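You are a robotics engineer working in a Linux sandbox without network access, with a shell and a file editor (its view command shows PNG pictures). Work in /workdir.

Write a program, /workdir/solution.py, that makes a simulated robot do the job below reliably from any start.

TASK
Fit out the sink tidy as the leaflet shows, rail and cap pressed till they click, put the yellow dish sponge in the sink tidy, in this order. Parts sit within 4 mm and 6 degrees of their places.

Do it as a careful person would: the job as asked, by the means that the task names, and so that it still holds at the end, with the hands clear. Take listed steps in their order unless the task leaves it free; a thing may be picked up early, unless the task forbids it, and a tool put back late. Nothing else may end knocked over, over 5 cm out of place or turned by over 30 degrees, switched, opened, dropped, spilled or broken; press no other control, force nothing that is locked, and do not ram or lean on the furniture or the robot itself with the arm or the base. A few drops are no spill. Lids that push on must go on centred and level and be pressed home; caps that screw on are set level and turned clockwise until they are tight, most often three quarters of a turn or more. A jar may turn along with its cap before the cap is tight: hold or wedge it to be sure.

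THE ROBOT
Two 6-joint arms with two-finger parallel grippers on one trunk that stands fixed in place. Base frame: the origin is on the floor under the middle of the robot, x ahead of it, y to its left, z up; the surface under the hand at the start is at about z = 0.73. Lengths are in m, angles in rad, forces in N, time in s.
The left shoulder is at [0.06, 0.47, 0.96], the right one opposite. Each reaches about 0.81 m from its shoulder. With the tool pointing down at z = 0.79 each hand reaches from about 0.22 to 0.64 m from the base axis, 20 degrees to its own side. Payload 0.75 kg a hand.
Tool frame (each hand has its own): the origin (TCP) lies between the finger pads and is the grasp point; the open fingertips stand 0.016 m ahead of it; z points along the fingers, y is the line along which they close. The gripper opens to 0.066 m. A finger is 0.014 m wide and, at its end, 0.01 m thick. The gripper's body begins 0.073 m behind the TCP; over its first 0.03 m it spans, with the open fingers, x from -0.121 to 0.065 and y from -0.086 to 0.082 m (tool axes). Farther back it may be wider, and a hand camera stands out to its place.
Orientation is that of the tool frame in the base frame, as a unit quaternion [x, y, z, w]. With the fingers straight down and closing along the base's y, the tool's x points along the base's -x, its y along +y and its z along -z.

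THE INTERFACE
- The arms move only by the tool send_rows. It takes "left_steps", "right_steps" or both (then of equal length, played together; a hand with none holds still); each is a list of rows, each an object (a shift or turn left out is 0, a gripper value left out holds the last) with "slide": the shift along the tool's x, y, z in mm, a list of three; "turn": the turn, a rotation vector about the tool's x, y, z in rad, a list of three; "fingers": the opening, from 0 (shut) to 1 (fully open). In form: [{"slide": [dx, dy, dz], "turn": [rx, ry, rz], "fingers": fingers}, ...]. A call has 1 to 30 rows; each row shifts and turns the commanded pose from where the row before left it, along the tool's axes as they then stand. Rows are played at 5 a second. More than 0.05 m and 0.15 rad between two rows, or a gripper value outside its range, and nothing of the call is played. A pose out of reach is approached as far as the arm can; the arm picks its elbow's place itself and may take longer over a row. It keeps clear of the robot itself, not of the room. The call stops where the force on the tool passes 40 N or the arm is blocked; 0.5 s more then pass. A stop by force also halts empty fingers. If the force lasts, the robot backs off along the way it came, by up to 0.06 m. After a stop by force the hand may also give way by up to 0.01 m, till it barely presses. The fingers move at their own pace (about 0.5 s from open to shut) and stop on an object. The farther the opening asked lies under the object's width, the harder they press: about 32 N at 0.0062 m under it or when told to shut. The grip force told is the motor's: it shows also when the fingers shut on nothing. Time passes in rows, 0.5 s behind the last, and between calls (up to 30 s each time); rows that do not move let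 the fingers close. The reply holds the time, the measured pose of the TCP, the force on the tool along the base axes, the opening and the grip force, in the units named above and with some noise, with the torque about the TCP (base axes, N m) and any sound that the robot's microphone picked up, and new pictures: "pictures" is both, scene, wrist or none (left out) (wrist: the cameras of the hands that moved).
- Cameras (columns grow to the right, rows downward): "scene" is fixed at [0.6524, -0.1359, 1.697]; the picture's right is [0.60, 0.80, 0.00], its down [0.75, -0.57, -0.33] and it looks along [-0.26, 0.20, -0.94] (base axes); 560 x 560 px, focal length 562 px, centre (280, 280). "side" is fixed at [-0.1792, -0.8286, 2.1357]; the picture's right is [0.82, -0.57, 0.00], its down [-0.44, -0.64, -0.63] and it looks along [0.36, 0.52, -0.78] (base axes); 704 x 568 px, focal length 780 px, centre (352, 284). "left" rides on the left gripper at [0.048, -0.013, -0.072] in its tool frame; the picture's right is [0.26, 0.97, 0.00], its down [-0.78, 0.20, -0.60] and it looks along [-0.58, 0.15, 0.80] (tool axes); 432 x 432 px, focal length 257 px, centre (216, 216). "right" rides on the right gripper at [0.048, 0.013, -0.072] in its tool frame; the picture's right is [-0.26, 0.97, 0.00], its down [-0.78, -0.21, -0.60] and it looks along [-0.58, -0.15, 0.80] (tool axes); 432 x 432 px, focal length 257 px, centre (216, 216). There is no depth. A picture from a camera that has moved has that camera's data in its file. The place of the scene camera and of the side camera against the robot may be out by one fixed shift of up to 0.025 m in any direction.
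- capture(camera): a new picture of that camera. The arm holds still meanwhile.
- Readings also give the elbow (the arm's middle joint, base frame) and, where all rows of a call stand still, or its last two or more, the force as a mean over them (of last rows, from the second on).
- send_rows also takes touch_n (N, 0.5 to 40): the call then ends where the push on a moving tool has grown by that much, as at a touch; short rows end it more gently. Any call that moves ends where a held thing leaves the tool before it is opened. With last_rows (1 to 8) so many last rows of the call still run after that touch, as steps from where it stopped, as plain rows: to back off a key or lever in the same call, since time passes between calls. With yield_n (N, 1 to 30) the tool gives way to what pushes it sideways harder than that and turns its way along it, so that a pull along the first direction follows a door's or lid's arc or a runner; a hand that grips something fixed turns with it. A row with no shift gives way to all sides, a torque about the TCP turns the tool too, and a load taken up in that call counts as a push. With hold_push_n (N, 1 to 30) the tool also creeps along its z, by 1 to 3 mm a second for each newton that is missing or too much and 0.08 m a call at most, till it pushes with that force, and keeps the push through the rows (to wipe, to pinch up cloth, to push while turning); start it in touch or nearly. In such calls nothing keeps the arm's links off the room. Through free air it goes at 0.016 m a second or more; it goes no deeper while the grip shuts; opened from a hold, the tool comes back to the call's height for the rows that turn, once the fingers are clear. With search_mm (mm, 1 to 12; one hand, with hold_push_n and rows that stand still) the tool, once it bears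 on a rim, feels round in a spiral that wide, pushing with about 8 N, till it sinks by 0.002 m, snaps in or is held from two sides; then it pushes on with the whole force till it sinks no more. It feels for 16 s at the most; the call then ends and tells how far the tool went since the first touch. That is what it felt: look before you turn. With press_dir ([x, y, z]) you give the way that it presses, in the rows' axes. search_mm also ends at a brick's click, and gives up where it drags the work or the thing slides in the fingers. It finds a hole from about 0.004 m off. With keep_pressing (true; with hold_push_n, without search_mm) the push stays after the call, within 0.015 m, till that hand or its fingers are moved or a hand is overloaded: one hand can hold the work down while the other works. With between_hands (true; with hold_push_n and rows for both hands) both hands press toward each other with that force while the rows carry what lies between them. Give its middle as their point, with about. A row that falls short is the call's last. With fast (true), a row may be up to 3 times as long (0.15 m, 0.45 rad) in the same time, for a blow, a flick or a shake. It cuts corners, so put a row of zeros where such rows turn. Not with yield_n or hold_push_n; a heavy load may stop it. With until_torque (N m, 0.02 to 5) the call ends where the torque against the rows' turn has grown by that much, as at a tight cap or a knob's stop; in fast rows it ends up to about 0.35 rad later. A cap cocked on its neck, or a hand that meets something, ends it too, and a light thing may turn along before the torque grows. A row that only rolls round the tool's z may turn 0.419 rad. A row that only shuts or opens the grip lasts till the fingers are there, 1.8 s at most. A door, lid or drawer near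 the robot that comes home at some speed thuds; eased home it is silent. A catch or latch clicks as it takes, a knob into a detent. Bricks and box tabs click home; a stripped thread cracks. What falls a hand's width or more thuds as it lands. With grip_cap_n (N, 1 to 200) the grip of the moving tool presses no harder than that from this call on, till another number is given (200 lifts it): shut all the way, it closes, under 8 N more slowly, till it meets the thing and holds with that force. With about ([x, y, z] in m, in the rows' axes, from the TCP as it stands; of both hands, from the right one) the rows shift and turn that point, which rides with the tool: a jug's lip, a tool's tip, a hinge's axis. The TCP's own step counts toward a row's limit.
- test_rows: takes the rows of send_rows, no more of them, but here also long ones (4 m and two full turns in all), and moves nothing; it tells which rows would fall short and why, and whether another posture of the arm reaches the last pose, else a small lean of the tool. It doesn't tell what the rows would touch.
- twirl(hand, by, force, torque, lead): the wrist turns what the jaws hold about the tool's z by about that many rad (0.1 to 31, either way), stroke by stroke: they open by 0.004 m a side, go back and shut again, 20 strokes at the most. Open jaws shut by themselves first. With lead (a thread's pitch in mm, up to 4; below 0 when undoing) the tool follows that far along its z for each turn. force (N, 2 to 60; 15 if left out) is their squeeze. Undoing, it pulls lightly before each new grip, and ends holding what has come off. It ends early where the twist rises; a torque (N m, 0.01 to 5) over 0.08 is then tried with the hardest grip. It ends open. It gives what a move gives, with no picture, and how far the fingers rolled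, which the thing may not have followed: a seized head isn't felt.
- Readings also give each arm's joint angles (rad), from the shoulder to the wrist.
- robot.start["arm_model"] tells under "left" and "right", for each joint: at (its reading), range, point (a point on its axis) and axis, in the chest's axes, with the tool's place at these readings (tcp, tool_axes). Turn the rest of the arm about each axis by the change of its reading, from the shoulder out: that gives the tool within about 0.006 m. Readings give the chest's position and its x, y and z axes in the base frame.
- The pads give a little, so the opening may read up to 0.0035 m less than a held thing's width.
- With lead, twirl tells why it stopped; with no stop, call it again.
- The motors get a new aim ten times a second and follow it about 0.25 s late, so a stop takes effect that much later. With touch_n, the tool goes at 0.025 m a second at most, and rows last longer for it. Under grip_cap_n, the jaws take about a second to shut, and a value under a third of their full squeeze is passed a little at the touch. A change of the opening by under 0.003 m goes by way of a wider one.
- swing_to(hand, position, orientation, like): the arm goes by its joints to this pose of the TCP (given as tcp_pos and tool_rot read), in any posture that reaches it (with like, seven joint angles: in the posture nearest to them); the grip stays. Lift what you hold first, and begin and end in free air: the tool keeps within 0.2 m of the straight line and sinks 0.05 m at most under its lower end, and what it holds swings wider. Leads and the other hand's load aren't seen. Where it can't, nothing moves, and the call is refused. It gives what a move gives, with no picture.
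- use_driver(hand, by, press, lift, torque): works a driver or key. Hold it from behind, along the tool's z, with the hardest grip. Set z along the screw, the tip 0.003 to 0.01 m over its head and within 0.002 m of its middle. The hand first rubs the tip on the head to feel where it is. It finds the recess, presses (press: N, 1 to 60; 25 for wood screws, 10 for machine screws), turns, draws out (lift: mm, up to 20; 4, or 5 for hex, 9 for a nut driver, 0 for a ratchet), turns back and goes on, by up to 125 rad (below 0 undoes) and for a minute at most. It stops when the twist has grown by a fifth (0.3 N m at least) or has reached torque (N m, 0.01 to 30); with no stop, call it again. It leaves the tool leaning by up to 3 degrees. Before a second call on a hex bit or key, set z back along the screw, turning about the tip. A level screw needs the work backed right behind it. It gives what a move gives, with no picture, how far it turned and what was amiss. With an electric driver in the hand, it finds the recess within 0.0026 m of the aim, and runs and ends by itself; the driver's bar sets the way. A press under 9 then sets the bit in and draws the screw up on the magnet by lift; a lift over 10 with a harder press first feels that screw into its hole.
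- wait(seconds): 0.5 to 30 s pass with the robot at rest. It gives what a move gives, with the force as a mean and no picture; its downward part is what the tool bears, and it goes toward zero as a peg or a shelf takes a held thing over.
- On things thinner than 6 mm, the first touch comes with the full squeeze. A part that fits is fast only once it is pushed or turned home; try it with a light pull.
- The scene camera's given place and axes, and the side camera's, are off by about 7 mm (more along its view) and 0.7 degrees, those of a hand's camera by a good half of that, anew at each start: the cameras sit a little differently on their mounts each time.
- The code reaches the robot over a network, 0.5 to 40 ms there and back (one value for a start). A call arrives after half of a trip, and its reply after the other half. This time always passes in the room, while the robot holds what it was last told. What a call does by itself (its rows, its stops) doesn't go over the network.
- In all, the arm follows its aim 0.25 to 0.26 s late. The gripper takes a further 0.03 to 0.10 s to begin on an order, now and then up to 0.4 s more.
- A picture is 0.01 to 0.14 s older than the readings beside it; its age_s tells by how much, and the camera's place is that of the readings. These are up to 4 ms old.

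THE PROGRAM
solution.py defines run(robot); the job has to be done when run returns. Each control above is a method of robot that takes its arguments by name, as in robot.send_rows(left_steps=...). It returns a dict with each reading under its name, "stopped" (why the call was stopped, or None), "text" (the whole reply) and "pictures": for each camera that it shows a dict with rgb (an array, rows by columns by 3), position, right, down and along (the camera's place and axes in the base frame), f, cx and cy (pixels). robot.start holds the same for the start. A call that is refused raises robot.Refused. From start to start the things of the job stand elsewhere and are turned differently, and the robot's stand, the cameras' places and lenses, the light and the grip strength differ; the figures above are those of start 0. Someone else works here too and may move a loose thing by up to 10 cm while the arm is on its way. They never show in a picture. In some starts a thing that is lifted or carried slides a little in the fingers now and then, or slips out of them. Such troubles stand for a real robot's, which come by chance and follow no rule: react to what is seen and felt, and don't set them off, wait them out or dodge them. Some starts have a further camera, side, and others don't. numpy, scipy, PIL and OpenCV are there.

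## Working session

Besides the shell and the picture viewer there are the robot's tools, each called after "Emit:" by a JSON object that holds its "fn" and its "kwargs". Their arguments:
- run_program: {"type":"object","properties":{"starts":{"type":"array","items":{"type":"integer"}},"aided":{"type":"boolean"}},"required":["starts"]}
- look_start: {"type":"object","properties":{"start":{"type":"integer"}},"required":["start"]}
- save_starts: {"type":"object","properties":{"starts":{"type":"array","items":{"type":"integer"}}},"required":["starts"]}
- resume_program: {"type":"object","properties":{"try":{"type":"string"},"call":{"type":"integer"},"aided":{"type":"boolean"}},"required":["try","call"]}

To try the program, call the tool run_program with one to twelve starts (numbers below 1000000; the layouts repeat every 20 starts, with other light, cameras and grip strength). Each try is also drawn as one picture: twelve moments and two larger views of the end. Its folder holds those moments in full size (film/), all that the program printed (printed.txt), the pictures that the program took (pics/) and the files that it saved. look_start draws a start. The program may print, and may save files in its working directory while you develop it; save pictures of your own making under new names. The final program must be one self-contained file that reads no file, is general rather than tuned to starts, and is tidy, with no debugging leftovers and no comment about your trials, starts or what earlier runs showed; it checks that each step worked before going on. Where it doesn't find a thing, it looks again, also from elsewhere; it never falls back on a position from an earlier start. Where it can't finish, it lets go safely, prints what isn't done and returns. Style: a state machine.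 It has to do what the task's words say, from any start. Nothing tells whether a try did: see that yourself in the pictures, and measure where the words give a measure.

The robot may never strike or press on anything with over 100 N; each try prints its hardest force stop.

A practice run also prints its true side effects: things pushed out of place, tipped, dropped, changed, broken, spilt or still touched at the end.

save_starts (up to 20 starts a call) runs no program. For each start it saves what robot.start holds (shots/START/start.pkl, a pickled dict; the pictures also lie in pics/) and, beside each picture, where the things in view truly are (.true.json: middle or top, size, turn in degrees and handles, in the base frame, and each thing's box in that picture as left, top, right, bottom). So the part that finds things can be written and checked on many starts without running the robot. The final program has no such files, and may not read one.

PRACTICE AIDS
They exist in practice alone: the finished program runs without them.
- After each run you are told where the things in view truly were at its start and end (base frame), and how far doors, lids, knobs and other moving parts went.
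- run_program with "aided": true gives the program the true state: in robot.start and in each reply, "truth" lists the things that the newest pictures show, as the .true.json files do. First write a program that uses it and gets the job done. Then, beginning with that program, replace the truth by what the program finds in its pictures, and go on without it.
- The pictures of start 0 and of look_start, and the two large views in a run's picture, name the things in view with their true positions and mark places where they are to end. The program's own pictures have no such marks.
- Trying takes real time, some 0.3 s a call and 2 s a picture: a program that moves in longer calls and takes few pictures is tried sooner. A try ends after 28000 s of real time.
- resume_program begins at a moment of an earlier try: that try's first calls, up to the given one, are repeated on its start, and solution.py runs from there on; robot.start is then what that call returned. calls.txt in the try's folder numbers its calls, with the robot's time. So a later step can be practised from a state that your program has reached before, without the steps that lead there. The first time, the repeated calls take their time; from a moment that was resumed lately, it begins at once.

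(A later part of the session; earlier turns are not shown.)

```bash
cd /workdir && sed -n 520,1010p solution.py
```

```text
        self.hang("stand", None, np.eye(4), spread(1, 0.1))
        self.hang("scene camera", None, View("scene", start["pictures"]["scene"]).given, spread(16, 0.6))

    def save(self):
        return deepcopy(vars(self))

    def restore(self, state):
        vars(self).update(deepcopy(state))

    def take(self, reply):
        """Notes sounds and the arms' readings; each move leaves the tool a little less certain."""
        self.listen(reply)
        for hand in HANDS:
            q = backward(hand, read_pose(reply, hand))
            if hand in self.slot:
                self.loosen(hand, spread(0.35, 0.09) * np.sqrt(min(1, abs(q - self.joints[hand]).max() / 0.1)))
            self.joints[hand], self.width[hand] = q, reply[hand + "_width"]

    def listen(self, reply):
        self.heard += str(reply.get("heard") or "")
        return reply

    def view(self, name, picture):
        view = View(name, picture)
        self.whites.setdefault(name, []).append(view.white)
        view.white = np.median(self.whites[name], axis=0)
        view.T = self.pose(name + " camera")
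        return view

    def reserve(self, name, sigma):
        if name not in self.slot:
            self.slot[name] = slice(len(self.P), len(self.P) + 6)
            self.P = np.pad(self.P, (0, 6))
        self.P[self.slot[name]] = self.P[:, self.slot[name]] = 0
        self.loosen(name, sigma)

    def loosen(self, name, sigma):
        """Makes a frame's pose less certain; a held thing turns about the grip."""
        A = lever(self.local[name][:3, 3] * (name in SHAPES and self.parent[name] in HANDS)) if name in self.local else np.eye(6)
        self.P[self.slot[name], self.slot[name]] += A * np.square(sigma) @ A.T

    def hang(self, name, parent, local, sigma):
        self.parent[name], self.local[name] = parent, local.copy()
        self.reserve(name, sigma)
        if name in SHAPES and name not in self.things:
            self.things.append(name)

    def forget(self, name):
        if name in self.things:
            self.things.remove(name)

    def rides_on(self, name, others):
        """Whether a thing is one of the others, or is borne by one of them."""
        return name is not None and (name in others or self.rides_on(self.parent[name], others))

    def trackable(self):
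        return [name for name in self.things if name not in ("stand", "bowl", "leaflet")]

    def footing(self, hand):
        """How the arm as a whole stands off its given place."""
        return self.local[hand + " base"] @ shift(-0.4, 0, -TABLE_Z)

    def tool(self, hand, q):
        """The true tool pose at read joint angles, and its Jacobian."""
        base, frame = self.local[hand + " base"], self.footing(hand)
        _, _, T, arm = links(hand, q + self.offsets[hand])
        T, J = frame @ T, np.zeros((6, len(self.P)))
        J[:, self.slot[hand + " joints"]] = both(frame[:3, :3]) @ arm
        J[:, self.slot[hand + " base"]] = lever(T[:3, 3] - base[:3, 3])
        J[:, self.slot[hand]] = both(T[:3, :3])
        return T @ self.local[hand], J

    def joints_for(self, hand, T):
        """The readings at which the tool truly has this pose."""
        return backward(hand, inv(self.footing(hand)) @ T @ inv(self.local[hand])) - self.offsets[hand]

    def locate(self, name):
        """A frame's pose in the base frame, and how it changes with the filter's state."""
        if name is None:
            return np.eye(4), np.zeros((6, len(self.P)))
        if name in HANDS:
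            return self.tool(name, self.joints[name])
        frame, J = self.locate(self.parent[name])
        T = frame @ self.local[name]
        J = lever(T[:3, 3] - frame[:3, 3]) @ J
        J[:, self.slot[name]] += both(frame[:3, :3])
        return T, J

    def pose(self, name):
        return self.locate(name)[0]

    def doubt(self, name, other=None, point=(0, 0, 0)):
        """The largest standard deviation of a point of one frame against another frame."""
        (T, J), (frame, K) = self.locate(name), self.locate(other)
        p = apply(T, point)
        D = (lever(p - T[:3, 3]) @ J - lever(p - frame[:3, 3]) @ K)[:3]
        return np.sqrt(np.linalg.eigvalsh(D @ self.P @ D.T)[-1])

    def robot_parts(self, hand, q=None, width=None):
        """The parts of an arm as key: (shape, pose), as it stands or at other readings."""
        q, width = (self.joints[hand], self.width[hand]) if q is None else (q, width)
        upper, fore, T, _ = links(hand, q + self.offsets[hand])
        parts = {**hand_parts(self.footing(hand) @ T @ self.local[hand], width), "forearm": fore, "upper arm": upper}
        return {(hand, part): (SHAPES[part], T) for part, T in parts.items()}

    def scene(self, view):
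        """Everything that a camera may see, as name: (shape, pose)."""
        scene = {name: (SHAPES[name], self.pose(name)) for name in self.things}
        for hand in HANDS:
            scene.update({key: part for key, part in self.robot_parts(hand).items()
                          if hand != view.name or "finger" in key[1]})
        return scene

    def refine(self, measure, rounds):
        """An iterated update; measure() lists (Jacobian, residual, weight) at the present estimate, or nothing when done."""
        prior, moved = inv(self.P), np.zeros(len(self.P))
        H = prior
        for _ in range(rounds):
            terms = list(measure())
            if not terms:
                break
            H = prior + sum(J.T @ (weight[:, None] * J) for J, _, weight in terms)
            step = np.linalg.solve(H, sum(J.T @ (weight * residual) for J, residual, weight in terms) - prior @ moved)
            moved += step
            self.local = {name: nudge(T, step[self.slot[name]]) for name, T in self.local.items()}
            self.offsets = {hand: q + step[self.slot[hand + " joints"]] for hand, q in self.offsets.items()}
        self.P = inv(H)
        self.P = (self.P + self.P.T) / 2

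    def pixel_jacobian(self, view, frame, points, normals):
        """How points riding on a frame move along the normals in a picture."""
        (T, J), (camera, K) = self.locate(frame), self.locate(view.name + " camera")
        flat = (view.project(points) - view.centre) / view.f
        g = np.c_[normals, -(flat * normals).sum(1)] * (view.f / view.depth(points))[:, None] @ camera[:3, :3].T
        return np.c_[g, np.cross(points - T[:3, 3], g)] @ J - np.c_[g, np.cross(points - camera[:3, 3], g)] @ K

    def pin(self, view, name, seen):
        """Draws the estimate towards the rough pose at which a search saw a thing in a view."""
        shape = SHAPES[name]
        local = np.repeat(shape.middle + 0.5 * shape.radius * np.array([[1, 0, 0], [-1, 0, 0], [0, 1, 0], [0, -1, 0]]), 2, 0)
        targets, normals = view.project(apply(seen, local)), np.tile(np.eye(2), (4, 1))

        def measure():
            view.T = self.pose(view.name + " camera")
            points = apply(self.pose(name), local)
            offsets = ((targets - view.project(points)) * normals).sum(1)
            return [(self.pixel_jacobian(view, name, points, normals), offsets, np.full(8, 2.5 ** -2))]
        self.refine(measure, 3)
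        view.T = self.pose(view.name + " camera")

    def fit(self, views, names):
        """Fits the named things' outlines; tells for each the points in sight and, by the closest views, the share that match."""
        reach, outlines, calm = {}, {}, []

        def measure():
            if sum(calm) == 2:
                return
            for view in views:
                view.T = self.pose(view.name + " camera")
                scene = self.scene(view)
                for key in names:
                    T, last = scene[key][1], outlines.pop((view, key), None)
                    outline = Outline(view, list(scene.values()), list(scene).index(key))
                    if key == "bottle" and "tidy" in scene:
                        outline.plain &= POCKET_SHADE.distance(apply(inv(scene["tidy"][1]) @ T, outline.local)) > 0
                    if len(outline.pixel) < 6:
                        continue
                    J = self.pixel_jacobian(view, key if key in SHAPES else key[0], apply(T, outline.local), outline.normal)
                    if last is None:
                        r = min(2 + 3 * np.sqrt(((J @ self.P) * J).sum(1).max()), 24)
                    else:
                        moved = norm(view.project(apply(T, last.local)) - last.pixel, axis=1).max()
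                        r = np.clip(2 + 3 * moved, 0.55 * reach[view, key], reach[view, key])
                    r = reach[view, key] = max(r, FINE_REACH)
                    outlines[view, key] = outline.match(view, r)
                    weight = outline.quality / (1 + (outline.offset / max(0.6, r / 3)) ** 2)
                    weight *= np.where(outline.plain & ~np.isin(outline.inner, (CHROME, RIM)), 1, 0.3)
                    weight *= (outline.inner != SLOT) | (r < 5)
                    yield J, outline.offset, weight / max(0.35, r / 7) ** 2 / (1 + weight.sum() / 25)
            calm.append(all(reach[key] == FINE_REACH for key in outlines))
        self.refine(measure, 10)
        for view in views:
            view.T = self.pose(view.name + " camera")
            view.outlines = {key: outline for (seen_in, key), outline in outlines.items() if seen_in is view}
        agreed = {key: [view.outlines[key].agreed() for view in views if key in view.outlines] for key in names}
        return {key: (sum(map(len, marks)), sum(len(m) * m.sum() for m in marks) / sum(len(m) ** 2 for m in marks))
                for key, marks in agreed.items() if sum(map(len, marks))}


FINE_REACH = 2.5
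POCKET_SHADE = Shape([(MASK, box(64, 126, -63, 63, 0, 47))])


# ---------------------------------------------------------------- searching a picture for a thing

WORK_AREA = ((0.14, 0.82), (-0.62, 0.62))
TELLTALE = {"tidy": BLUE, "grid": BLACK, "rail": BLACK, "block": WOOD, "bottle": ORANGE, "cap": BLACK, "brush": WOOD,
            "sponge": YELLOW, "bowl": RIM, "leaflet": INK}
HUES = {ORANGE: (0, 0.71), WOOD: (0.62, 0.96), YELLOW: (0.94, 2)}
ROUND = ("bottle", "cap", "brush", "bowl")
UPRIGHT = np.eye(4)
TOPPLED = {"grid": [rx(17 * DEG), rx(-17 * DEG), ry(11 * DEG), ry(-11 * DEG)], "rail": [rx(88 * DEG), rx(107 * DEG), rx(70 * DEG)],
           "bottle": [ry(90 * DEG)], "cap": [ry(90 * DEG), ry(135 * DEG)], "brush": [ry(95 * DEG)],
           "sponge": [rx(90 * DEG), rx(-90 * DEG), rx(25 * DEG), rx(-25 * DEG), ry(18 * DEG), ry(-18 * DEG)]}
ENOUGH = 12
ARM_BORDER = 0.018


def resting(name, R):
    """The pose of a thing that is turned by R and set down with its middle over the origin."""
    points = SHAPES[name].points @ R.T
    return pose(R, np.r_[-(points.min(0) + points.max(0))[:2] / 2, -points[:, 2].min()])


def rests_of(name):
    """The ways in which a thing may lie after a fall."""
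    return [UPRIGHT] * (name != "rail") + [resting(name, R) for R in TOPPLED.get(name, ())]


class Stencil:
    """Points within and just around a thing's telltale colour, as it rests in a given way."""

    def __init__(self, name, rest):
        shape, cell = SHAPES[name], 1.5 * MM
        points = apply(rest, shape.points)
        self.margin = {"tidy": 7, "block": 5, "sponge": 5, "bowl": 4, "leaflet": 7}.get(name, 3) * MM
        low, high = points.min(0) - 3 * self.margin, points.max(0) + 3 * self.margin
        x, y = np.mgrid[low[0]:high[0]:cell, low[1]:high[1]:cell]
        rays = np.c_[x.ravel(), y.ravel(), np.full(x.size, -5.0)]
        depth, solid = shape.cast(apply(inv(rest), 5 * UP), rays @ rest[:3, :3])
        mask = (np.isfinite(depth) & (shape.material[solid] == TELLTALE[name])).reshape(x.shape)
        z = np.where(np.isfinite(depth), 5 - 5 * depth, 0).reshape(x.shape)
        inward = distance_transform_edt(mask) * cell
        outward, nearest = distance_transform_edt(~mask, return_indices=True)
        edge = min(self.margin, 0.7 * inward.max())
        within = evenly(np.argwhere((inward >= edge) & (inward <= 2 * edge + cell)))
        beside = evenly(np.argwhere(abs(outward * cell - 1.4 * self.margin) < cell / 2))
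        within, beside = tuple(within.T), tuple(beside.T)
        closest = tuple(nearest[:, beside[0], beside[1]])
        self.within = np.c_[x[within], y[within], z[within]]
        self.top = np.c_[x[beside], y[beside], z[beside] if name == "leaflet" else maximum_filter(z * mask, 9)[closest]]
        self.normal = np.c_[x[beside] - x[closest], y[beside] - y[closest]]
        coloured = apply(rest, shape.edges[shape.material[shape.owner] == TELLTALE[name]])
        self.foot = self.top[:, 2] if name == "leaflet" else np.full(len(self.top), coloured[..., 2].min())


def evenly(items, count=48):
    return items[np.random.default_rng(0).permutation(len(items))[np.arange(count) % len(items)]]


def cue(view, scene, name):
    """How much each pixel speaks for the named thing, leaving out what other things explain."""
    material, colour = TELLTALE[name], view.rgb / view.white.astype("f4")
    if material == RIM:
        grey = cv2.GaussianBlur(colour[..., 1], (0, 0), 0.8)
        fits = ramp(np.hypot(*np.gradient(grey)), 0.01, 0.06)
    elif material == BLUE:
        fits = ramp(coldness(colour), 0.03, 0.06)
    else:
        fits = looks_like(colour)[..., material]
    if material in HUES:
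        green = (colour[..., 1] + 0.02) / (colour[..., 0] + 0.02)
        fits *= ramp(np.minimum(green - HUES[material][0], HUES[material][1] - green), -0.04, 0.04)
    fits = np.ascontiguousarray(fits, "f4")
    for key, (shape, T) in scene.items():
        if key != name:
            for k in np.flatnonzero(np.isin(shape.material, (material, FINGER, MASK, INK))):
                points = apply(T, shape.solids[k])
                if view.depth(points).min() > 0.005:
                    hull = cv2.convexHull(view.project(points).round().astype("i4"))
                    cv2.fillConvexPoly(fits, hull, 0.3)
                    if key not in SHAPES and key[0] != view.name:
                        cv2.polylines(fits, [hull], True, 0.3, int(2 * ARM_BORDER * view.f / view.depth(points).max()) + 1)
    return np.pad(fits, 1, constant_values=0.3)


def at_pixels(fits, pixels):
    pixels = np.clip(pixels.round().astype(int) + 1, 0, np.array(fits.shape[::-1]) - 1)
    return fits[pixels[..., 1], pixels[..., 0]]


def search(view, fits, name, rest, area, count=3):
    """The best few (score, pose) of a thing resting in a given way within an area of the table."""
    stencil = Stencil(name, rest)

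    def lookup(points):
        return at_pixels(fits, view.project(points))
    anchor = stencil.within[0]
    (low, high), step = np.transpose(area), 0.8 * stencil.margin
    (x0, y0), (x1, y1) = low - norm(anchor[:2]), high + norm(anchor[:2])
    spots = np.mgrid[x0:x1:step, y0:y1:step].reshape(2, -1).T
    spots = np.c_[spots, np.full(len(spots), TABLE_Z + anchor[2])]
    upright = tilt_of(rest) < 0.1
    turns = np.arange(0, np.pi if upright else 2 * np.pi, stencil.margin / SHAPES[name].radius)
    turns = [0.0] if upright and name in ROUND else np.arange(-0.3, 0.3, 0.04) if name == "leaflet" else turns
    spots = spots if name in ("bowl", "leaflet") else spots[lookup(spots) > 0.5]
    found = []
    for yaw in turns:
        R = rz(yaw)
        origins = spots - R @ anchor
        origins = origins[np.all((origins[:, :2] > low) & (origins[:, :2] < high), axis=1)]
        score = np.zeros(len(origins))
        for k in range(0, 48, 8):
            part = slice(k, k + 8)
            beside = origins[:, None] + stencil.top[part] @ R.T
            facing = (view.T[:2, 3] - origins[:, :2]) @ (stencil.normal[part] @ R[:2, :2].T).T > 0
            beside[..., 2] = np.where(facing, TABLE_Z + stencil.foot[part], beside[..., 2])
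            score += (lookup(origins[:, None] + stencil.within[part] @ R.T) - lookup(beside)).sum(1)
            keep = score > 0.2 * (k + 4)
            origins, score = origins[keep], score[keep]
        found += [(score[i] / 48, pose(R, origins[i]) @ rest) for i in np.argsort(-score)[:20]]
    best = []
    for score, T in sorted(found, key=lambda f: -f[0]):
        if len(best) < count and all(norm(T[:3, 3] - other[:3, 3]) > 0.025 for _, other in best):
            best.append((score, T))
    return best


def around(T, reach):
    return [(max(x - reach, low), min(x + reach, high)) for x, (low, high) in zip(T[:2, 3], WORK_AREA)]


def align(belief, view):
    """Turns a hand camera that is unsure of its aim until the things in sight fall on their colours."""
    view.T = belief.pose(view.name + " camera")
    scene, outlines, rows = belief.scene(view), {}, []
    for name in belief.trackable():
        outline = Outline(view, list(scene.values()), list(scene).index(name))
        outline.keep(outline.plain & (outline.inner == TELLTALE[name]))
        if len(outline.pixel) >= 6 and belief.parent[name] != view.name:
            points = apply(scene[name][1], outline.local).repeat(2, 0)
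            rows.append(belief.pixel_jacobian(view, name, points, np.tile(np.eye(2), (len(outline.pixel), 1))))
            outlines[name] = outline
    if not rows:
        return
    J = np.vstack(rows)
    swings = J @ np.linalg.cholesky(belief.P)
    variances, modes = np.linalg.eigh(swings.T @ swings)
    ways, sigma = (swings @ modes[:, -6:]).T, np.sqrt(2 * variances[-1] / len(J))
    if sigma < 2.5:
        return
    cues = {name: cue(view, scene, name) for name in outlines}
    best, random = np.zeros((1, 6)), np.random.default_rng(0)
    for scale in (1.3, 0.8, 0.5, 0.3, 0.18, 0.1):
        trials = np.vstack([best, random.choice(best, 500) + scale * random.normal(size=(500, 6))])
        moves, score, blur = (trials @ ways).reshape(len(trials), -1, 2), 0, max(1.0, 0.3 * scale * sigma)
        for name, outline in outlines.items():
            fits, count = cv2.GaussianBlur(cues[name], (0, 0), blur), len(outline.pixel)
            for side in (-1, 1):
                spots = outline.pixel + moves[:, :count] + side * 1.5 * blur * outline.normal
                score -= side * at_pixels(fits, spots).sum(1) / np.sqrt(count)
            moves = moves[:, count:]
        best = trials[np.argsort(0.02 * np.square(trials).sum(1) - score)[:8]]
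    belief.refine(lambda: [(J, best[0] @ ways, np.full(len(J), 1.3 / len(J)))], 1)
    view.T = belief.pose(view.name + " camera")


def discover(belief, views, name, area=WORK_AREA, rests=(UPRIGHT,), holders=()):
    """Searches views for a thing, loose or in holders given as (thing, pose on it); tells whether it was found."""
    guesses = [(0.9, base, local, None, spread((1, 1, 0.5), (1.5, 0.5, 0.5))) for base, local in holders if base in belief.things]
    fallen = len(rests) > 1
    for view in views:
        view.T = belief.pose(view.name + " camera")
        fits = cue(view, belief.scene(view), name)
        for rest in rests:
            level = rest is UPRIGHT and name != "sponge"
            sigma = spread((60, 60, 0.3), (0.15, 0.15, 15)) if level else spread((60, 60, 3), (4, 4, 15))
            for score, T in search(view, fits, name, rest, area):
                guesses += [(score, None, T @ spin, view, sigma) for spin in spins(2 if name == "tidy" else 1)]
                ray = view.T[:3, 3] - apply(T, SHAPES[name].middle)
                guesses += [(score - 0.06, None, shift(ray * height / ray[2]) @ T, view, spread((60, 60, 8), (10, 10, 15)))
                            for height in (0.008, 0.024, 0.04) if fallen and len(views) > 1]
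    before, best, merit = belief.save(), None, 0
    for score, base, T, view, sigma in sorted(guesses, key=lambda guess: -guess[0])[:40 if fallen else 5]:
        if score < (0.2 if name == "bowl" else 0.4) or score + 2 < merit:
            break
        belief.hang(name, base, T, sigma)
        if view:
            belief.pin(view, name, T)
        count, share = (99, 1) if name in ("bowl", "leaflet") else belief.fit(views, [name]).get(name, (0, 0))
        if count >= 8 and share > 0.6 and score + 2 * share > merit:
            best, merit = belief.save(), score + 2 * share
        belief.restore(before)
    belief.restore(best or before)
    return best is not None


def overall(support):
    return sum(count * share for count, share in support.values()) / max(1, sum(count for count, _ in support.values()))


def refind(belief, views, name):
    """Tries the old place of a thing, then its close surroundings, then a search; tells whether one of them fits."""
    before, T = belief.save(), belief.pose(name)
    wider = spread((5, 1, 5), (4, 8, 4)) if belief.parent[name] in HANDS else spread((5, 5, 0), (0, 0, 4))
    best, merit = None, 0.45
    for margin, sigma in ((0, np.zeros(6)), (0.12, wider)):
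        belief.loosen(name, sigma)
        count, share = belief.fit(views, [name]).get(name, (0, 0))
        if count >= ENOUGH and share - margin > merit:
            best, merit = belief.save(), share - margin
        belief.restore(before)
    if merit < 0.55 and belief.parent[name] is None and views[0].name == "scene":
        if tilt_of(T) < 0.2 and discover(belief, views, name, around(T, 0.13)):
            return True
    belief.restore(best or before)
    return best is not None


def doubtful(support):
    return [name for name, (count, share) in support.items() if count >= ENOUGH and share < 0.62]


def track(belief, views):
    """Brings the belief up to date with new pictures; tells for each thing in sight whether it was found."""
    start, names = belief.save(), belief.trackable()
    far, close = ([view for view in views if (view.name in HANDS) == near] for near in (False, True))

    def attempt(sigma):
        belief.restore(start)
        for view in close:
            belief.loosen(view.name, sigma)
            align(belief, view)
        return belief.save(), belief.fit(views, names)
    aligned, support = attempt(np.zeros(6))
    if doubtful(support) and far and close:
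        belief.restore(start)
        return {**track(belief, far), **track(belief, close)}
    if doubtful(support) and close:
        looser = attempt(spread(5, 1.2))
        if overall(looser[1]) > overall(support) + 0.15:
            aligned, support = looser
    found = {name: True for name, (count, _) in support.items() if count >= ENOUGH}
    if doubtful(support):
        belief.restore(aligned)
        belief.fit(views, [name for name in names if name not in doubtful(support)])
        found.update({name: refind(belief, views, name) for name in doubtful(support)})
    return found


def unroll(belief, views):
    """Tries whether the rail is turned about its bar or held leg, by how exactly other cameras see the rest of it."""
    before, parent, local = belief.save(), belief.parent["rail"], belief.local["rail"]
    grip, pivot, most = inv(local)[0, 3], shift(0, 0, 0.1146), 60
    if parent in HANDS and abs(grip) > 0.06:
        pivot, most = pose(ry(np.pi / 2), (np.copysign(0.075, grip), 0, 0)), 180
    best, merit = before, 0
    for roll in np.array(sorted(range(-most, most + 1, 4), key=abs)) * DEG:
        if roll:
            belief.hang("rail", parent, local @ pivot @ pose(rx(roll)) @ inv(pivot), spread((1, 0.5, 1), (1.5, 1, 1)))
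        belief.fit(views, ["rail"])
        outlines = [view.outlines["rail"] for view in views if view.name != parent and "rail" in view.outlines]
        marks = [mark for outline in outlines for mark in
                 (outline.quality * np.exp(-outline.offset ** 2))[norm(apply(inv(pivot), outline.local)[:, 1:], axis=1) > 0.02]]
        score = sum(marks) / max(len(marks), 30) - 0.1 * bool(roll) - 0.09 * abs(roll) / (most * DEG)
        if score > merit:
            best, merit = belief.save() if roll else before, score
        belief.restore(before)
        if merit > max(0.55 - abs(roll) / 2, 0.36):
            break
    belief.restore(best)


# ---------------------------------------------------------------- driving an arm

PLAY = np.array([0.004, 0.013, 0.009, 0.003, 0.003, 0.003])
STIFFNESS = np.array([43, 265, 227, 10.4, 37, 10.4])
FULL_WIDTH = 0.066
RUN_UP = 0.011


def between(hand, a, b, step):
    """Joint angles from a (left out) to b, close enough together to make one row each."""
    shares = np.linspace(0, 1, 2 + int(abs(b - a).max() / 0.03))
    poses = [forward(hand, a + s * (b - a)) for s in shares]
    gaps = [gap(A, B) for A, B in zip(poses, poses[1:])]
    cost = np.cumsum([0] + [max(norm(d[:3]) / step, norm(d[3:]) / 0.14, 1e-9) for d in gaps])
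    return [a + s * (b - a) for s in np.interp(np.linspace(0, cost[-1], 1 + int(np.ceil(cost[-1])))[1:], cost, shares)]


class Arm:
    """Drives one arm by joint angles, making up for its sag and the play in its joints."""

    def __init__(self, robot, belief, hand):
        self.robot, self.belief, self.hand = robot, belief, hand
        self.sag = np.array([0, -0.023, -0.01, 0, 0, 0])
        self.command = self.q + self.sag
        self.reply = robot.start

    @property
    def q(self):
```

```bash
cd /workdir && sed -n 1010,1500p solution.py
```

```text
    def q(self):
        return self.belief.joints[self.hand]

    @property
    def pose(self):
        return self.belief.pose(self.hand)

    @property
    def width(self):
        return self.belief.width[self.hand]

    def swing(self, q):
        T = forward(self.hand, q + self.sag)
        self.reply = self.robot.swing_to(hand=self.hand, position=list(T[:3, 3]),
                                         orientation=list(Rotation.from_matrix(T[:3, :3]).as_quat()))
        self.belief.take(self.reply)
        self.command = q + self.sag

    def send(self, rows, **options):
        """Plays the rows; tells whether all of them were played."""
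        for k in range(0, len(rows), 30):
            self.reply = self.robot.send_rows(**{self.hand + "_steps": rows[k:k + 30]}, **options)
            self.belief.take(self.reply)
            if self.reply["stopped"]:
                self.command = self.q + self.sag
                return False
        return True

    def play(self, commands, step=0.04, rest=1, **options):
        rows = []
        for command in commands:
            for q in between(self.hand, self.command, command, step):
                change = inv(forward(self.hand, self.command)) @ forward(self.hand, q)
                rows.append({"slide": list(change[:3, 3] / MM), "turn": list(rotvec(change))})
                self.command = q
        return self.send(rows + [{"slide": [0, 0, 0]}] * rest, **options)

    def follow(self, path, step=0.04, learn=True, **options):
        """Goes through the joint angles of the path, taking up the play before each change of way."""
        commands, last, way = [], self.q, np.full(6, 9.0)
        for q in path:
            before, way = way, np.clip((q - last) / 0.0015, -1, 1)
            if abs(way - before).max() > 1:
                commands.append(last + self.sag + way * PLAY)
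            commands.append(q + self.sag + way * PLAY)
            last = q
        done = self.play(commands, step, **options)
        if done and learn:
            moved = abs(way) == 1
            self.sag[moved] = (self.command - way * PLAY - self.q)[moved]
        return done

    def line(self, *poses, **options):
        """Goes along straight lines through the given true poses of the tool."""
        path, start = [], self.pose
        for end in poses:
            change = gap(start, end)
            count = 1 + int(norm(change[:3]) / 0.015)
            path += [self.belief.joints_for(self.hand, nudge(start, change * (k + 1) / count)) for k in range(count)]
            start = end
        return self.follow(path, **options)

    def glide(self, start, end, step=0.0015, **options):
        """Moves on slowly by the way between two poses, which leaves every joint's lag as it is."""
        change = gap(start, end)
        path = [self.belief.joints_for(self.hand, nudge(start, change * share)) for share in np.linspace(0, 1, 4)]
        return self.play([self.command + q - path[0] for q in path[1:]], step, **options)

    def arrive(self, goal, way, point=(0, 0, 0), tolerance=1.0 * MM, tries=5):
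        """Runs up to a pose along a way, each joint from one side, until a point of the tool is well in line."""
        q, back = (self.belief.joints_for(self.hand, shift(-distance * way) @ goal) for distance in (0, RUN_UP))
        side = np.where(q < back, -1, 1)
        for count in range(1, tries + 1):
            lag = self.sag + side * PLAY
            if not (self.play([back + lag - side * (2 * PLAY + 0.005)], 0.015, rest=0)
                    and self.play([back + lag], 0.004, rest=0) and self.play([q + lag], 0.0015)):
                return False
            error = apply(self.pose, point) - apply(goal, point)
            if norm(error) > 0.028 / count:
                return False
            self.sag += 0.7 * (q - self.q)
            if norm(error - 0.7 * way * (way @ error)) < tolerance:
                break
        return True

    def push(self, rest, force, point):
        """Aims so far past a resting command that the soft joints press straight down at a point of the tool."""
        J = lever(self.pose[:3, :3] @ point) @ links(self.hand, self.q + self.belief.offsets[self.hand])[3]
        return self.play([rest - force * J[2] / STIFFNESS], 0.004, rest=2)

    def grip(self, width, **options):
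        return self.send([{"fingers": float(np.clip(width / FULL_WIDTH, 0, 1))}], **options)


# ---------------------------------------------------------------- planning

PARK = {hand: backward(hand, tool_pose((0.28, side * 0.45, 1.05), -side * 70 * DEG)) for hand, side in zip(HANDS, (1, -1))}
OTHER = dict(zip(HANDS, HANDS[::-1]))
BERTH = {"leaflet": 0.01, "bowl": 0.004, "stand": 0.012, "arm": 0.025}
BACK_OFF = 0.07
BRUSH_BY = 0.005


def raised(T, height):
    return shift(0, 0, height) @ T


def backed(T, distance=BACK_OFF):
    return T @ shift(0, 0, -distance)


def lowest(shape, T):
    return apply(T, shape.points)[:, 2].min()


def within_reach(hand, T):
    wrist = T[:3, 3] - WRIST * T[:3, 2] - SHOULDER[hand]
    return shift(wrist * min(0, 0.58 / norm(wrist) - 1)) @ T


def strain(q):
    """How awkward a posture is; infinite if the arm cannot take it."""
    room = room_in_joints(q)
    if room < 0.03:
        return np.inf
    return 4 * max(0, 0.3 - room) + 2 * max(0, 1.0 - q[2]) ** 2 + 2 * max(0, 0.7 - q[4]) ** 2 + 0.1 * q[3] ** 2


def crowding(clearance):
    """How bad it is to have so little room; brushing past a thing is the last resort."""
    if clearance < -BRUSH_BY:
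        return np.inf
    return 2.5 * max(0, 1 - clearance / 0.018) ** 2 + max(0, 4 - clearance / MM) + 4 * max(0, -clearance / MM)


def known_ground(belief):
    """The half-planes around all things' feet, within which there is sure to be table."""
    feet = [apply(belief.pose(name), SHAPES[name].points[SHAPES[name].points[:, 2] < 0.005]) for name in belief.things]
    return ConvexHull(np.vstack(feet)[:, :2]).equations


def overhang(ground, points):
    return (points[..., :2] @ ground[:, :2].T + ground[:, 2]).max()


class Room:
    """What one hand must keep clear of, as points on the surfaces of things and of the other arm."""

    def __init__(self, belief, hand, without=()):
        self.belief, self.hand = belief, hand
        bodies = [(SHAPES[name], belief.pose(name), BERTH.get(name, 0)) for name in belief.things
                  if not belief.rides_on(name, (hand, *without))]
        bodies += [(shape, T, BERTH["arm"]) for shape, T in belief.robot_parts(OTHER[hand]).values()]
        self.dots = np.vstack([apply(T, shape.dots) for shape, T, _ in bodies])
        self.berth = np.concatenate([np.full(len(shape.dots), berth) for shape, _, berth in bodies])

    def distance(self, shape, T):
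        near = np.square(self.dots - apply(T, shape.middle)).sum(1) < (shape.radius + 0.06) ** 2
        return (shape.distance(apply(inv(T), self.dots[near])) - self.berth[near]).min() if near.any() else 0.05

    def clearance(self, q, width, load=None):
        """The least distance of the hand, and of a load (shape, pose in the hand), from all else."""
        parts = self.belief.robot_parts(self.hand, q, width)
        del parts[self.hand, "upper arm"]
        if load:
            parts[self.hand, "load"] = load[0], parts[self.hand, "gripper"][1] @ load[1]
        return min(min(self.distance(PADDED.get(part, shape), T), 3 * (lowest(shape, T) - TABLE_Z + 0.001 * (part in PADDED)))
                   for (_, part), (shape, T) in parts.items())

    def route(self, goal, load=None):
        """Joint angles that lead to the goal, as low over the things as leaves good room; None if there are none."""
        hand, start, width = self.hand, self.belief.joints[self.hand], self.belief.width[self.hand]
        first, last, ground = forward(hand, start), forward(hand, goal), known_ground(self.belief)
        ends = [(forward(hand, q)[:3, 3], 0.8 * self.clearance(q, width, load)) for q in (start, goal)]
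        bends = [shift(rz(yaw) @ [0.09, 0, 0]) @ T for T in (first, last) for yaw in np.arange(8) * 45 * DEG]
        detours = [(0, []), (6, [forward(hand, PARK[hand])])]
        detours += [(0.6, [T]) for T in bends if load and overhang(ground, T[:3, 3]) < 0.02]

        def lifted(T, z):
            q = backward(hand, within_reach(hand, raised(T, max(0, z - T[2, 3]))))
            return tuple(np.clip(q, LOWEST_JOINTS, HIGHEST_JOINTS))

        @lru_cache(None)
        def lack(a, b):
            """By how much the hand falls short of good room between two postures."""
            worst = 0
            for q in between(hand, np.array(a), np.array(b), 0.02):
                need = min(0.03, *(room + 0.2 * norm(forward(hand, q)[:3, 3] - end) for end, room in ends))
                clearance = self.clearance(q, width, load)
                worst = max(worst, need - clearance)
                if worst > 0.02 or clearance < min(need, 0) - 0.003:
                    return np.inf
            return worst

        def tightness(path):
            legs, worst = list(zip([tuple(start)] + path, path)), 0
            for leg in legs[-1:] + legs[:-1]:
                worst = max(worst, lack(*leg)) if worst < np.inf else worst
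            return worst / 0.002
        options = [(cost + z / 0.05, [lifted(T, z) for T in (first, *detour, last)] + [tuple(goal)])
                   for cost, detour in detours for z in np.arange(min(first[2, 3], last[2, 3]), 1.12, 0.03)]
        path = cheapest(options, tightness)[1]
        return path and np.array(path)


def by_cost(options):
    return sorted(options, key=lambda option: option[0])


def cheapest(options, extra):
    """The least (cost, option) of options given as (first cost, option), with a dearer cost added where it matters."""
    best = (np.inf, None)
    for cost, option in by_cost(options):
        if cost >= best[0]:
            break
        cost += extra(option)
        if cost < best[0]:
            best = (cost, option)
    return best


def best_viewpoint(belief, hand, targets, shunned):
    """The cost and the joint angles for a close view of all target points, best not along the shunned way."""
    room, centre, options = Room(belief, hand), np.mean(targets, axis=0), []
    hiding = [(SHAPES[name], belief.pose(name)) for name in belief.things] + list(belief.robot_parts(OTHER[hand]).values())
    for yaw, slope, lean, distance in product(np.arange(-180, 180, 15) * DEG, np.array([25, 38, 52, 65]) * DEG,
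                                              np.array([18, 38]) * DEG, (0.18, 0.23, 0.29, 0.36, 0.45)):
        way = rz(yaw) @ [np.cos(slope), 0, -np.sin(slope)]
        T = tool_pose(centre - distance * way, yaw, np.pi / 2 - slope - lean) @ shift(-belief.mount[hand][:3, 3])
        q = belief.joints_for(hand, T)
        options.append((0.5 * strain(q) + 5 * distance + 2 * abs(way @ shunned) ** 2, q))

    def hindrance(q):
        if room.clearance(q, FULL_WIDTH) < 0.025:
            return np.inf
        parts = belief.robot_parts(hand, q, FULL_WIDTH)
        camera = parts[hand, "gripper"][1] @ belief.mount[hand]
        rays, local = targets - camera[:3, 3], apply(inv(camera), targets)
        hidden = abs(local[:, :2]).max(1) > 0.72 * local[:, 2]
        for shape, T in hiding + [parts[hand, "finger+"], parts[hand, "finger-"]]:
            hidden |= shape.cast(apply(inv(T), camera[:3, 3]), rays @ T[:3, :3])[0] < 1 - 0.015 / norm(rays, axis=1)
        return 4 * hidden.mean()
    return cheapest(options, hindrance)


# ---------------------------------------------------------------- the steps of the leaflet

def seats(points, count, tilts=(0,), half_length=0, rests=(UPRIGHT,)):
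    """Poses of a thing on its base, each with a cost for being tilted or off the first point."""
    return [((norm(np.subtract(point, points[0])) / 32) ** 2 + (tilt / 25) ** 2,
             shift(MM * (point + UP * half_length * abs(np.sin(tilt * DEG)))) @ spin @ pose(ry(tilt * DEG)) @ rest)
            for point, spin, tilt, rest in product(points, spins(count), tilts, rests)]


PITCHES = (-30, -15, 0, 10, 20, 30, 40)
LEANING = PITCHES + (-42, 48, 58)
STEEP = LEANING + (-135, -120, -105, -88, -70, -55, 70, 88, 105, 120)
ON_BAR = [(0, 0, 114.6), (-30, 0, 114.6), (30, 0, 114.6)]


def both_ways(*angles):
    return sorted({side * angle for angle in angles for side in (1, -1)})


@dataclass(eq=False)
class Grasp:
    cost: float
    T: np.ndarray       # the tool's pose in the thing's frame
    width: float        # between the fingers
    square: tuple       # the thing's axes that shut fingers turn square to the line along which they close
    firm: bool          # good enough to seat the thing, not only to hand it over

    @property
    def wide(self):
        return min(self.width + 0.02, FULL_WIDTH)

    @property
    def loose(self):
        return self.width + 0.009


def grasps(width, points, depths=(0,), yaws=(0,), pitches=PITCHES, rolls=(0,), cost=0, square=(2,), firm=True):
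    """Grasps that reach so far past a point; leaning and later choices cost more."""
    return [Grasp(cost + aside + (pitch / 45) ** 2 + (roll / 35) ** 2 + (depths[0] - depth) / 8,
                  tool_pose(T[:3, 3], yaw * DEG, pitch * DEG, roll * DEG) @ shift(0, 0, depth * MM), width * MM, square, firm)
            for (aside, T), depth, yaw, pitch, roll in product(seats(points, 1), depths, yaws, pitches, rolls)]


@dataclass(eq=False)
class Step:
    name: str
    base: str           # the thing that it goes into or onto, or None for the table
    seats: list         # (cost, pose on the base) when it is home
    symmetry: list
    grasps: list
    depth: float        # from first meeting the base to being home
    play: float         # how well it has to be aimed
    clicks: bool = False
    watched: tuple = ()     # points of it that its own hand's camera cannot see
    soft: bool = False
    slack: tuple = (3.4 * MM, 5 * DEG)

    def towards(self, base, local):
        """The same move, but to another place."""
        return replace(self, base=base, seats=[(0, local @ spin) for spin in self.symmetry], clicks=False,
                       depth=self.depth if base else 0.01, play=self.play if base else 3 * MM)

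    def is_home(self, belief, lenience):
        if self.name not in belief.things or self.base not in belief.things or belief.parent[self.name] in HANDS:
            return False
        local = inv(belief.pose(self.base)) @ belief.pose(self.name)
        turn = wrap(yaw_of(local), np.pi) if self.name in ("grid", "rail") else 0
        tilt = wrap(tilt_of(local), np.pi / 2) if self.name == "sponge" else tilt_of(local)
        errors = norm((local[:3, 3] - self.seats[0][1][:3, 3]) * [1, 1, 0.6]), np.hypot(tilt, turn)
        return all(error < lenience * limit for error, limit in zip(errors, self.slack))


STEPS = [
    Step("grid", "tidy", seats([(-31.1, 0, 5)], 2), spins(2),
         grasps(11.6, [(87, 0, 53), (87, 12, 53), (87, -12, 53)], yaws=(90, -90), pitches=LEANING + (-55, 70), square=(1, 2)),
         depth=0.031, play=1.2 * MM),
    Step("rail", "tidy", seats([(-31.1, 73.6, 7.5)], 2), spins(2),
         grasps(14.4, ON_BAR[:2], (3.6, -10), pitches=PITCHES + (48,), rolls=both_ways(0, 15, 28, 40), square=(0,))
         + grasps(14.4, ON_BAR, (-4, -9, -12.5), pitches=both_ways(0, 20, 40), rolls=both_ways(55, 68, 78, 88, 100, 115),
                  square=(0,), firm=False)
         + grasps(7.4, [(75, 0, 70), (75, 0, 40)], (0, -9, -12), (90, -90), both_ways(50, 70, 90, 110, 130), both_ways(0, 25),
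                  cost=6, firm=False),
         depth=0.0295, play=1.0 * MM, clicks=True, watched=((-75, 0, 3), (75, 0, 3)),
         slack=(8 * MM, 8 * DEG)),
    Step("bottle", "tidy", seats([(94.7, 31.4, 5)], 24), spins(24),
         grasps(51.4, [(0, 0, 68)], (0, -10), pitches=STEEP) + grasps(51.4, [(0, 0, 40), (0, 0, 15)], (-5,), pitches=STEEP, cost=3),
         depth=0.031, play=1.2 * MM),
    Step("cap", "bottle", seats([(0, 0, 97.5)], 24), spins(24), grasps(27.2, [(0, 0, 11)], (-8.5, -12), pitches=STEEP),
         depth=0.0095, play=1.0 * MM, clicks=True, slack=(8 * MM, 14 * DEG)),
    Step("brush", "tidy", seats([(94.9, -31.2, 5)], 24), spins(24),
         grasps(37.4, [(0, 0, 64)], (-6, -11), pitches=STEEP) + grasps(46, [(0, 0, 30), (0, 0, 14)], (-6,), pitches=STEEP, cost=3),
         depth=0.031, play=1.0 * MM),
    Step("sponge", "tidy", seats([(-31, 0, 12), (-45, 0, 12), (-15, 0, 12), (-45, 0, 22), (-15, 0, 22)], 24, (0, -25, 25), 43,
                                 rests_of("sponge")[:3]), spins(2),
         grasps(54, [(0, 0, 29), (-15, 0, 29), (15, 0, 29)], pitches=LEANING, square=(0, 2))
         + grasps(54, [(0, 0, 29), (-20, 0, 29), (20, 0, 29)], (0, -5), (0,), LEANING, both_ways(15, 28), cost=3, square=(0, 2))
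         + grasps(32, [(0, 0, 16), (-20, 0, 16), (20, 0, 16)], (-20,), (0, 180), LEANING, both_ways(65, 90, 115), square=(0, 1)),
         depth=0.024, play=4 * MM, soft=True, slack=(48 * MM, 35 * DEG)),
]
IN_BLOCK = ("block", shift(0, 0, 0.008))
HOVER = 0.015
NEAR = 0.035
LIFT = 0.05
SKIM = 0.002
EASY, HARD, HAND_BACK = 2.5, 9.0, 25.0


def plan_place(room, step, grasp):
    """The cost and the pose of the seat that a hand with this grasp gets into and out of with most ease."""
    base, options = room.belief.pose(step.base), []

    def joints(T):
        return room.belief.joints_for(room.hand, T)
    for cost, seat in step.seats if grasp.firm or not step.base else ():
        T = base @ seat @ grasp.T
        if strain(joints(T)) < np.inf:
            options.append((cost + max(strain(joints(near)) for near in (T, raised(T, LIFT), backed(T))), seat))

    def tightness(seat):
        T, worst = base @ seat @ grasp.T, 0
        for near in [T] + [move(T, k * BACK_OFF / 3) for k in (1, 2, 3) for move in (raised, backed)]:
            worst = max(worst, crowding(room.clearance(joints(near), grasp.loose))) if worst < np.inf else worst
        return worst
    return cheapest(options, tightness)


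def free_spots(belief, name, rest, ground):
    """Poses of a thing on the known and free part of the table: some midway between the arms, some handy for one."""
    dots = np.vstack([apply(belief.pose(other), SHAPES[other].dots) for other in belief.things if other != name])
    corners = apply(rest, SHAPES[name].points)
    low, high = corners.min(0)[:2], corners.max(0)[:2]
    spots = np.mgrid[0.2:0.7:0.02, -0.5:0.5:0.02].reshape(2, -1).T
    reach = np.array([norm(spots - SHOULDER[hand][:2], axis=1) for hand in HANDS])
    turns = [0] if name in ROUND and rest is UPRIGHT else np.arange(0, 360, 45) * DEG
    for yaw, unhandy in product(turns, (reach.max(0), abs(reach.min(0) - 0.42))):
        chosen = []
        for spot in spots[np.argsort(unhandy)]:
            T = on_table(*spot, yaw)
            if overhang(ground, apply(T, corners)) < 0 and all(norm(spot - other) > 0.05 for other in chosen):
                local = apply(inv(T), dots)[:, :2]
                if np.maximum(low - local, local - high).max(1).min() > 0.02:
                    chosen.append(spot)
                    yield T @ rest
            if len(chosen) == max(2, 8 // len(turns)):
                break


def meeting_poses():
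    """Tool poses of all kinds between the arms and above the things."""
    random = np.random.default_rng(0)
    turns = Rotation.from_quat(random.normal(size=(3000, 4))).as_matrix()
    return [pose(R, random.uniform((0.36, -0.1, 0.95), (0.48, 0.1, 1.02))) for R in turns]


class Planner:
    """Finds the easiest way home for a thing: straight, by way of the table, or from hand to hand.

    After setbacks the costs are shuffled a little, so that other grasps get their turn.
    """

    def __init__(self, belief, step, ground, setbacks=0):
        self.belief, self.step, self.ground = deepcopy(belief), step, ground
        self.belief.joints.update(PARK)
        self.now = belief.pose(step.name)
        self.here = step.towards(None, self.now)
        whims = np.random.default_rng(setbacks).uniform(0, 2 * np.clip(setbacks - 1, 0, 3), 2 * len(step.grasps))
        self.grasps = by_cost((grasp.cost + whim, grasp, hand) for whim, (grasp, hand) in zip(whims, product(step.grasps, HANDS)))
        self.rooms = {hand: Room(self.belief, hand, without=[step.name]) for hand in HANDS}
        self.ease = lru_cache(None)(lambda hand, place, grasp: plan_place(self.rooms[hand], place, grasp))

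    def move(self, places, limit):
        """The cost, hand and grasp of the easiest move between two places."""
        best = (np.inf, None, None)
        for cost, grasp, hand in self.grasps:
            for place in places:
                cost += self.ease(hand, place, grasp)[0] if cost < limit else np.inf
            if cost < limit:
                best, limit = (cost, hand, grasp), cost
        return best

    def detours(self, rest):
        """Pairs of a free spot on the table and a place to go on to from there, with what the rest of the way costs."""
        step = self.step
        for T in free_spots(self.belief, step.name, rest, self.ground) if step.name != "rail" else ():
            spot = step.towards(None, T)
            yield spot, step, 0.5
            if rest is not UPRIGHT:
                yield spot, step.towards(None, on_table(*T[:2, 3])), 3

    @cached_property
    def meetings(self):
        """For each hand, the (cost, tool pose) at which it best takes a thing from the other."""
        def cost(hand, T):
            return max(strain(self.belief.joints_for(hand, near)) for near in (T, backed(T)))
        return {hand: by_cost((cost(hand, T), T) for T in meeting_poses())[:300] for hand in HANDS}

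    def handover(self, giver, held):
        """The cost, the giver's joint angles and the taker's grasp for passing the thing to the other hand."""
        step, taker, joints, postures = self.step, OTHER[giver], self.belief.joints_for, {}
        giving = np.vstack([apply(T, SHAPES[part].dots) for part, T in hand_parts(held.T, held.wide).items()])

        def tightness(meeting):
            return crowding(min(self.rooms[giver].clearance(meeting[0], held.wide, (SHAPES[step.name], inv(held.T))),
                                self.rooms[taker].clearance(joints(taker, meeting[1]), FULL_WIDTH)))

        def passing(grasp):
            apart = min(SHAPES[part].distance(apply(inv(T), giving)).min()
                        for near in (grasp.T, backed(grasp.T)) for part, T in hand_parts(near, grasp.wide).items())
            if apart < BERTH["arm"]:
                return np.inf
            meetings = [(cost + norm(gap(self.now, T @ inv(grasp.T))[3:]), joints(giver, T @ inv(grasp.T) @ held.T), T)
                        for cost, T in self.meetings[taker]]
            cost, postures[grasp] = cheapest([(cost + strain(q), (q, T)) for cost, q, T in meetings], tightness)
            return cost + crowding(apart - BERTH["arm"] + 0.004)
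        takes = [(cost + min(self.ease(taker, step, grasp)[0], HAND_BACK), replace(grasp, T=spin @ grasp.T))
                 for cost, grasp, hand in self.grasps if hand == taker for spin in spins(2)]
        cost, grasp = cheapest(takes, passing)
        return cost, grasp and postures[grasp][0], grasp

    def plan(self):
        """The step, hand and grasp of the next move; no hand if there is none."""
        name, target = self.step.name, self.step
        least, hand, grasp = self.move((self.here, target), np.inf)
        ways = [(EASY, UPRIGHT)] + [(HARD, resting(name, TOPPLED[name][0]))] * int(tilt_of(self.now) > 1)
        seating = self.move((target,), least)[0]
        for good_enough, rest in ways:
            for spot, onward, extra in self.detours(rest) if least > good_enough + seating or not hand else ():
                first = self.move((self.here, spot), least - extra)
                cost = first[0] + extra + self.move((onward, spot), least - extra - first[0])[0]
                if cost < least:
                    least, target, (hand, grasp) = cost, spot, first[1:]
        if not hand or least > HARD + seating:
            picks = by_cost((cost + EASY + self.ease(hand, self.here, grasp)[0], (hand, grasp)) for cost, grasp, hand in self.grasps)
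            cost, pick = cheapest([pick for pick in picks[:8] if pick[0] < least], lambda pick: self.handover(*pick)[0])
            if cost < least:
                target, (hand, grasp) = self.step, pick
        if hand:
            held = self.ease(hand, self.here, grasp)[1]
            grasp = replace(grasp, T=inv(self.now) @ held @ grasp.T)
        return target, hand, grasp


# ---------------------------------------------------------------- the job

LARGE_THINGS = ("leaflet", "tidy", "block", "rail", "sponge", "bowl", "grid", "bottle", "brush")
THINGS = LARGE_THINGS + ("cap",)
```

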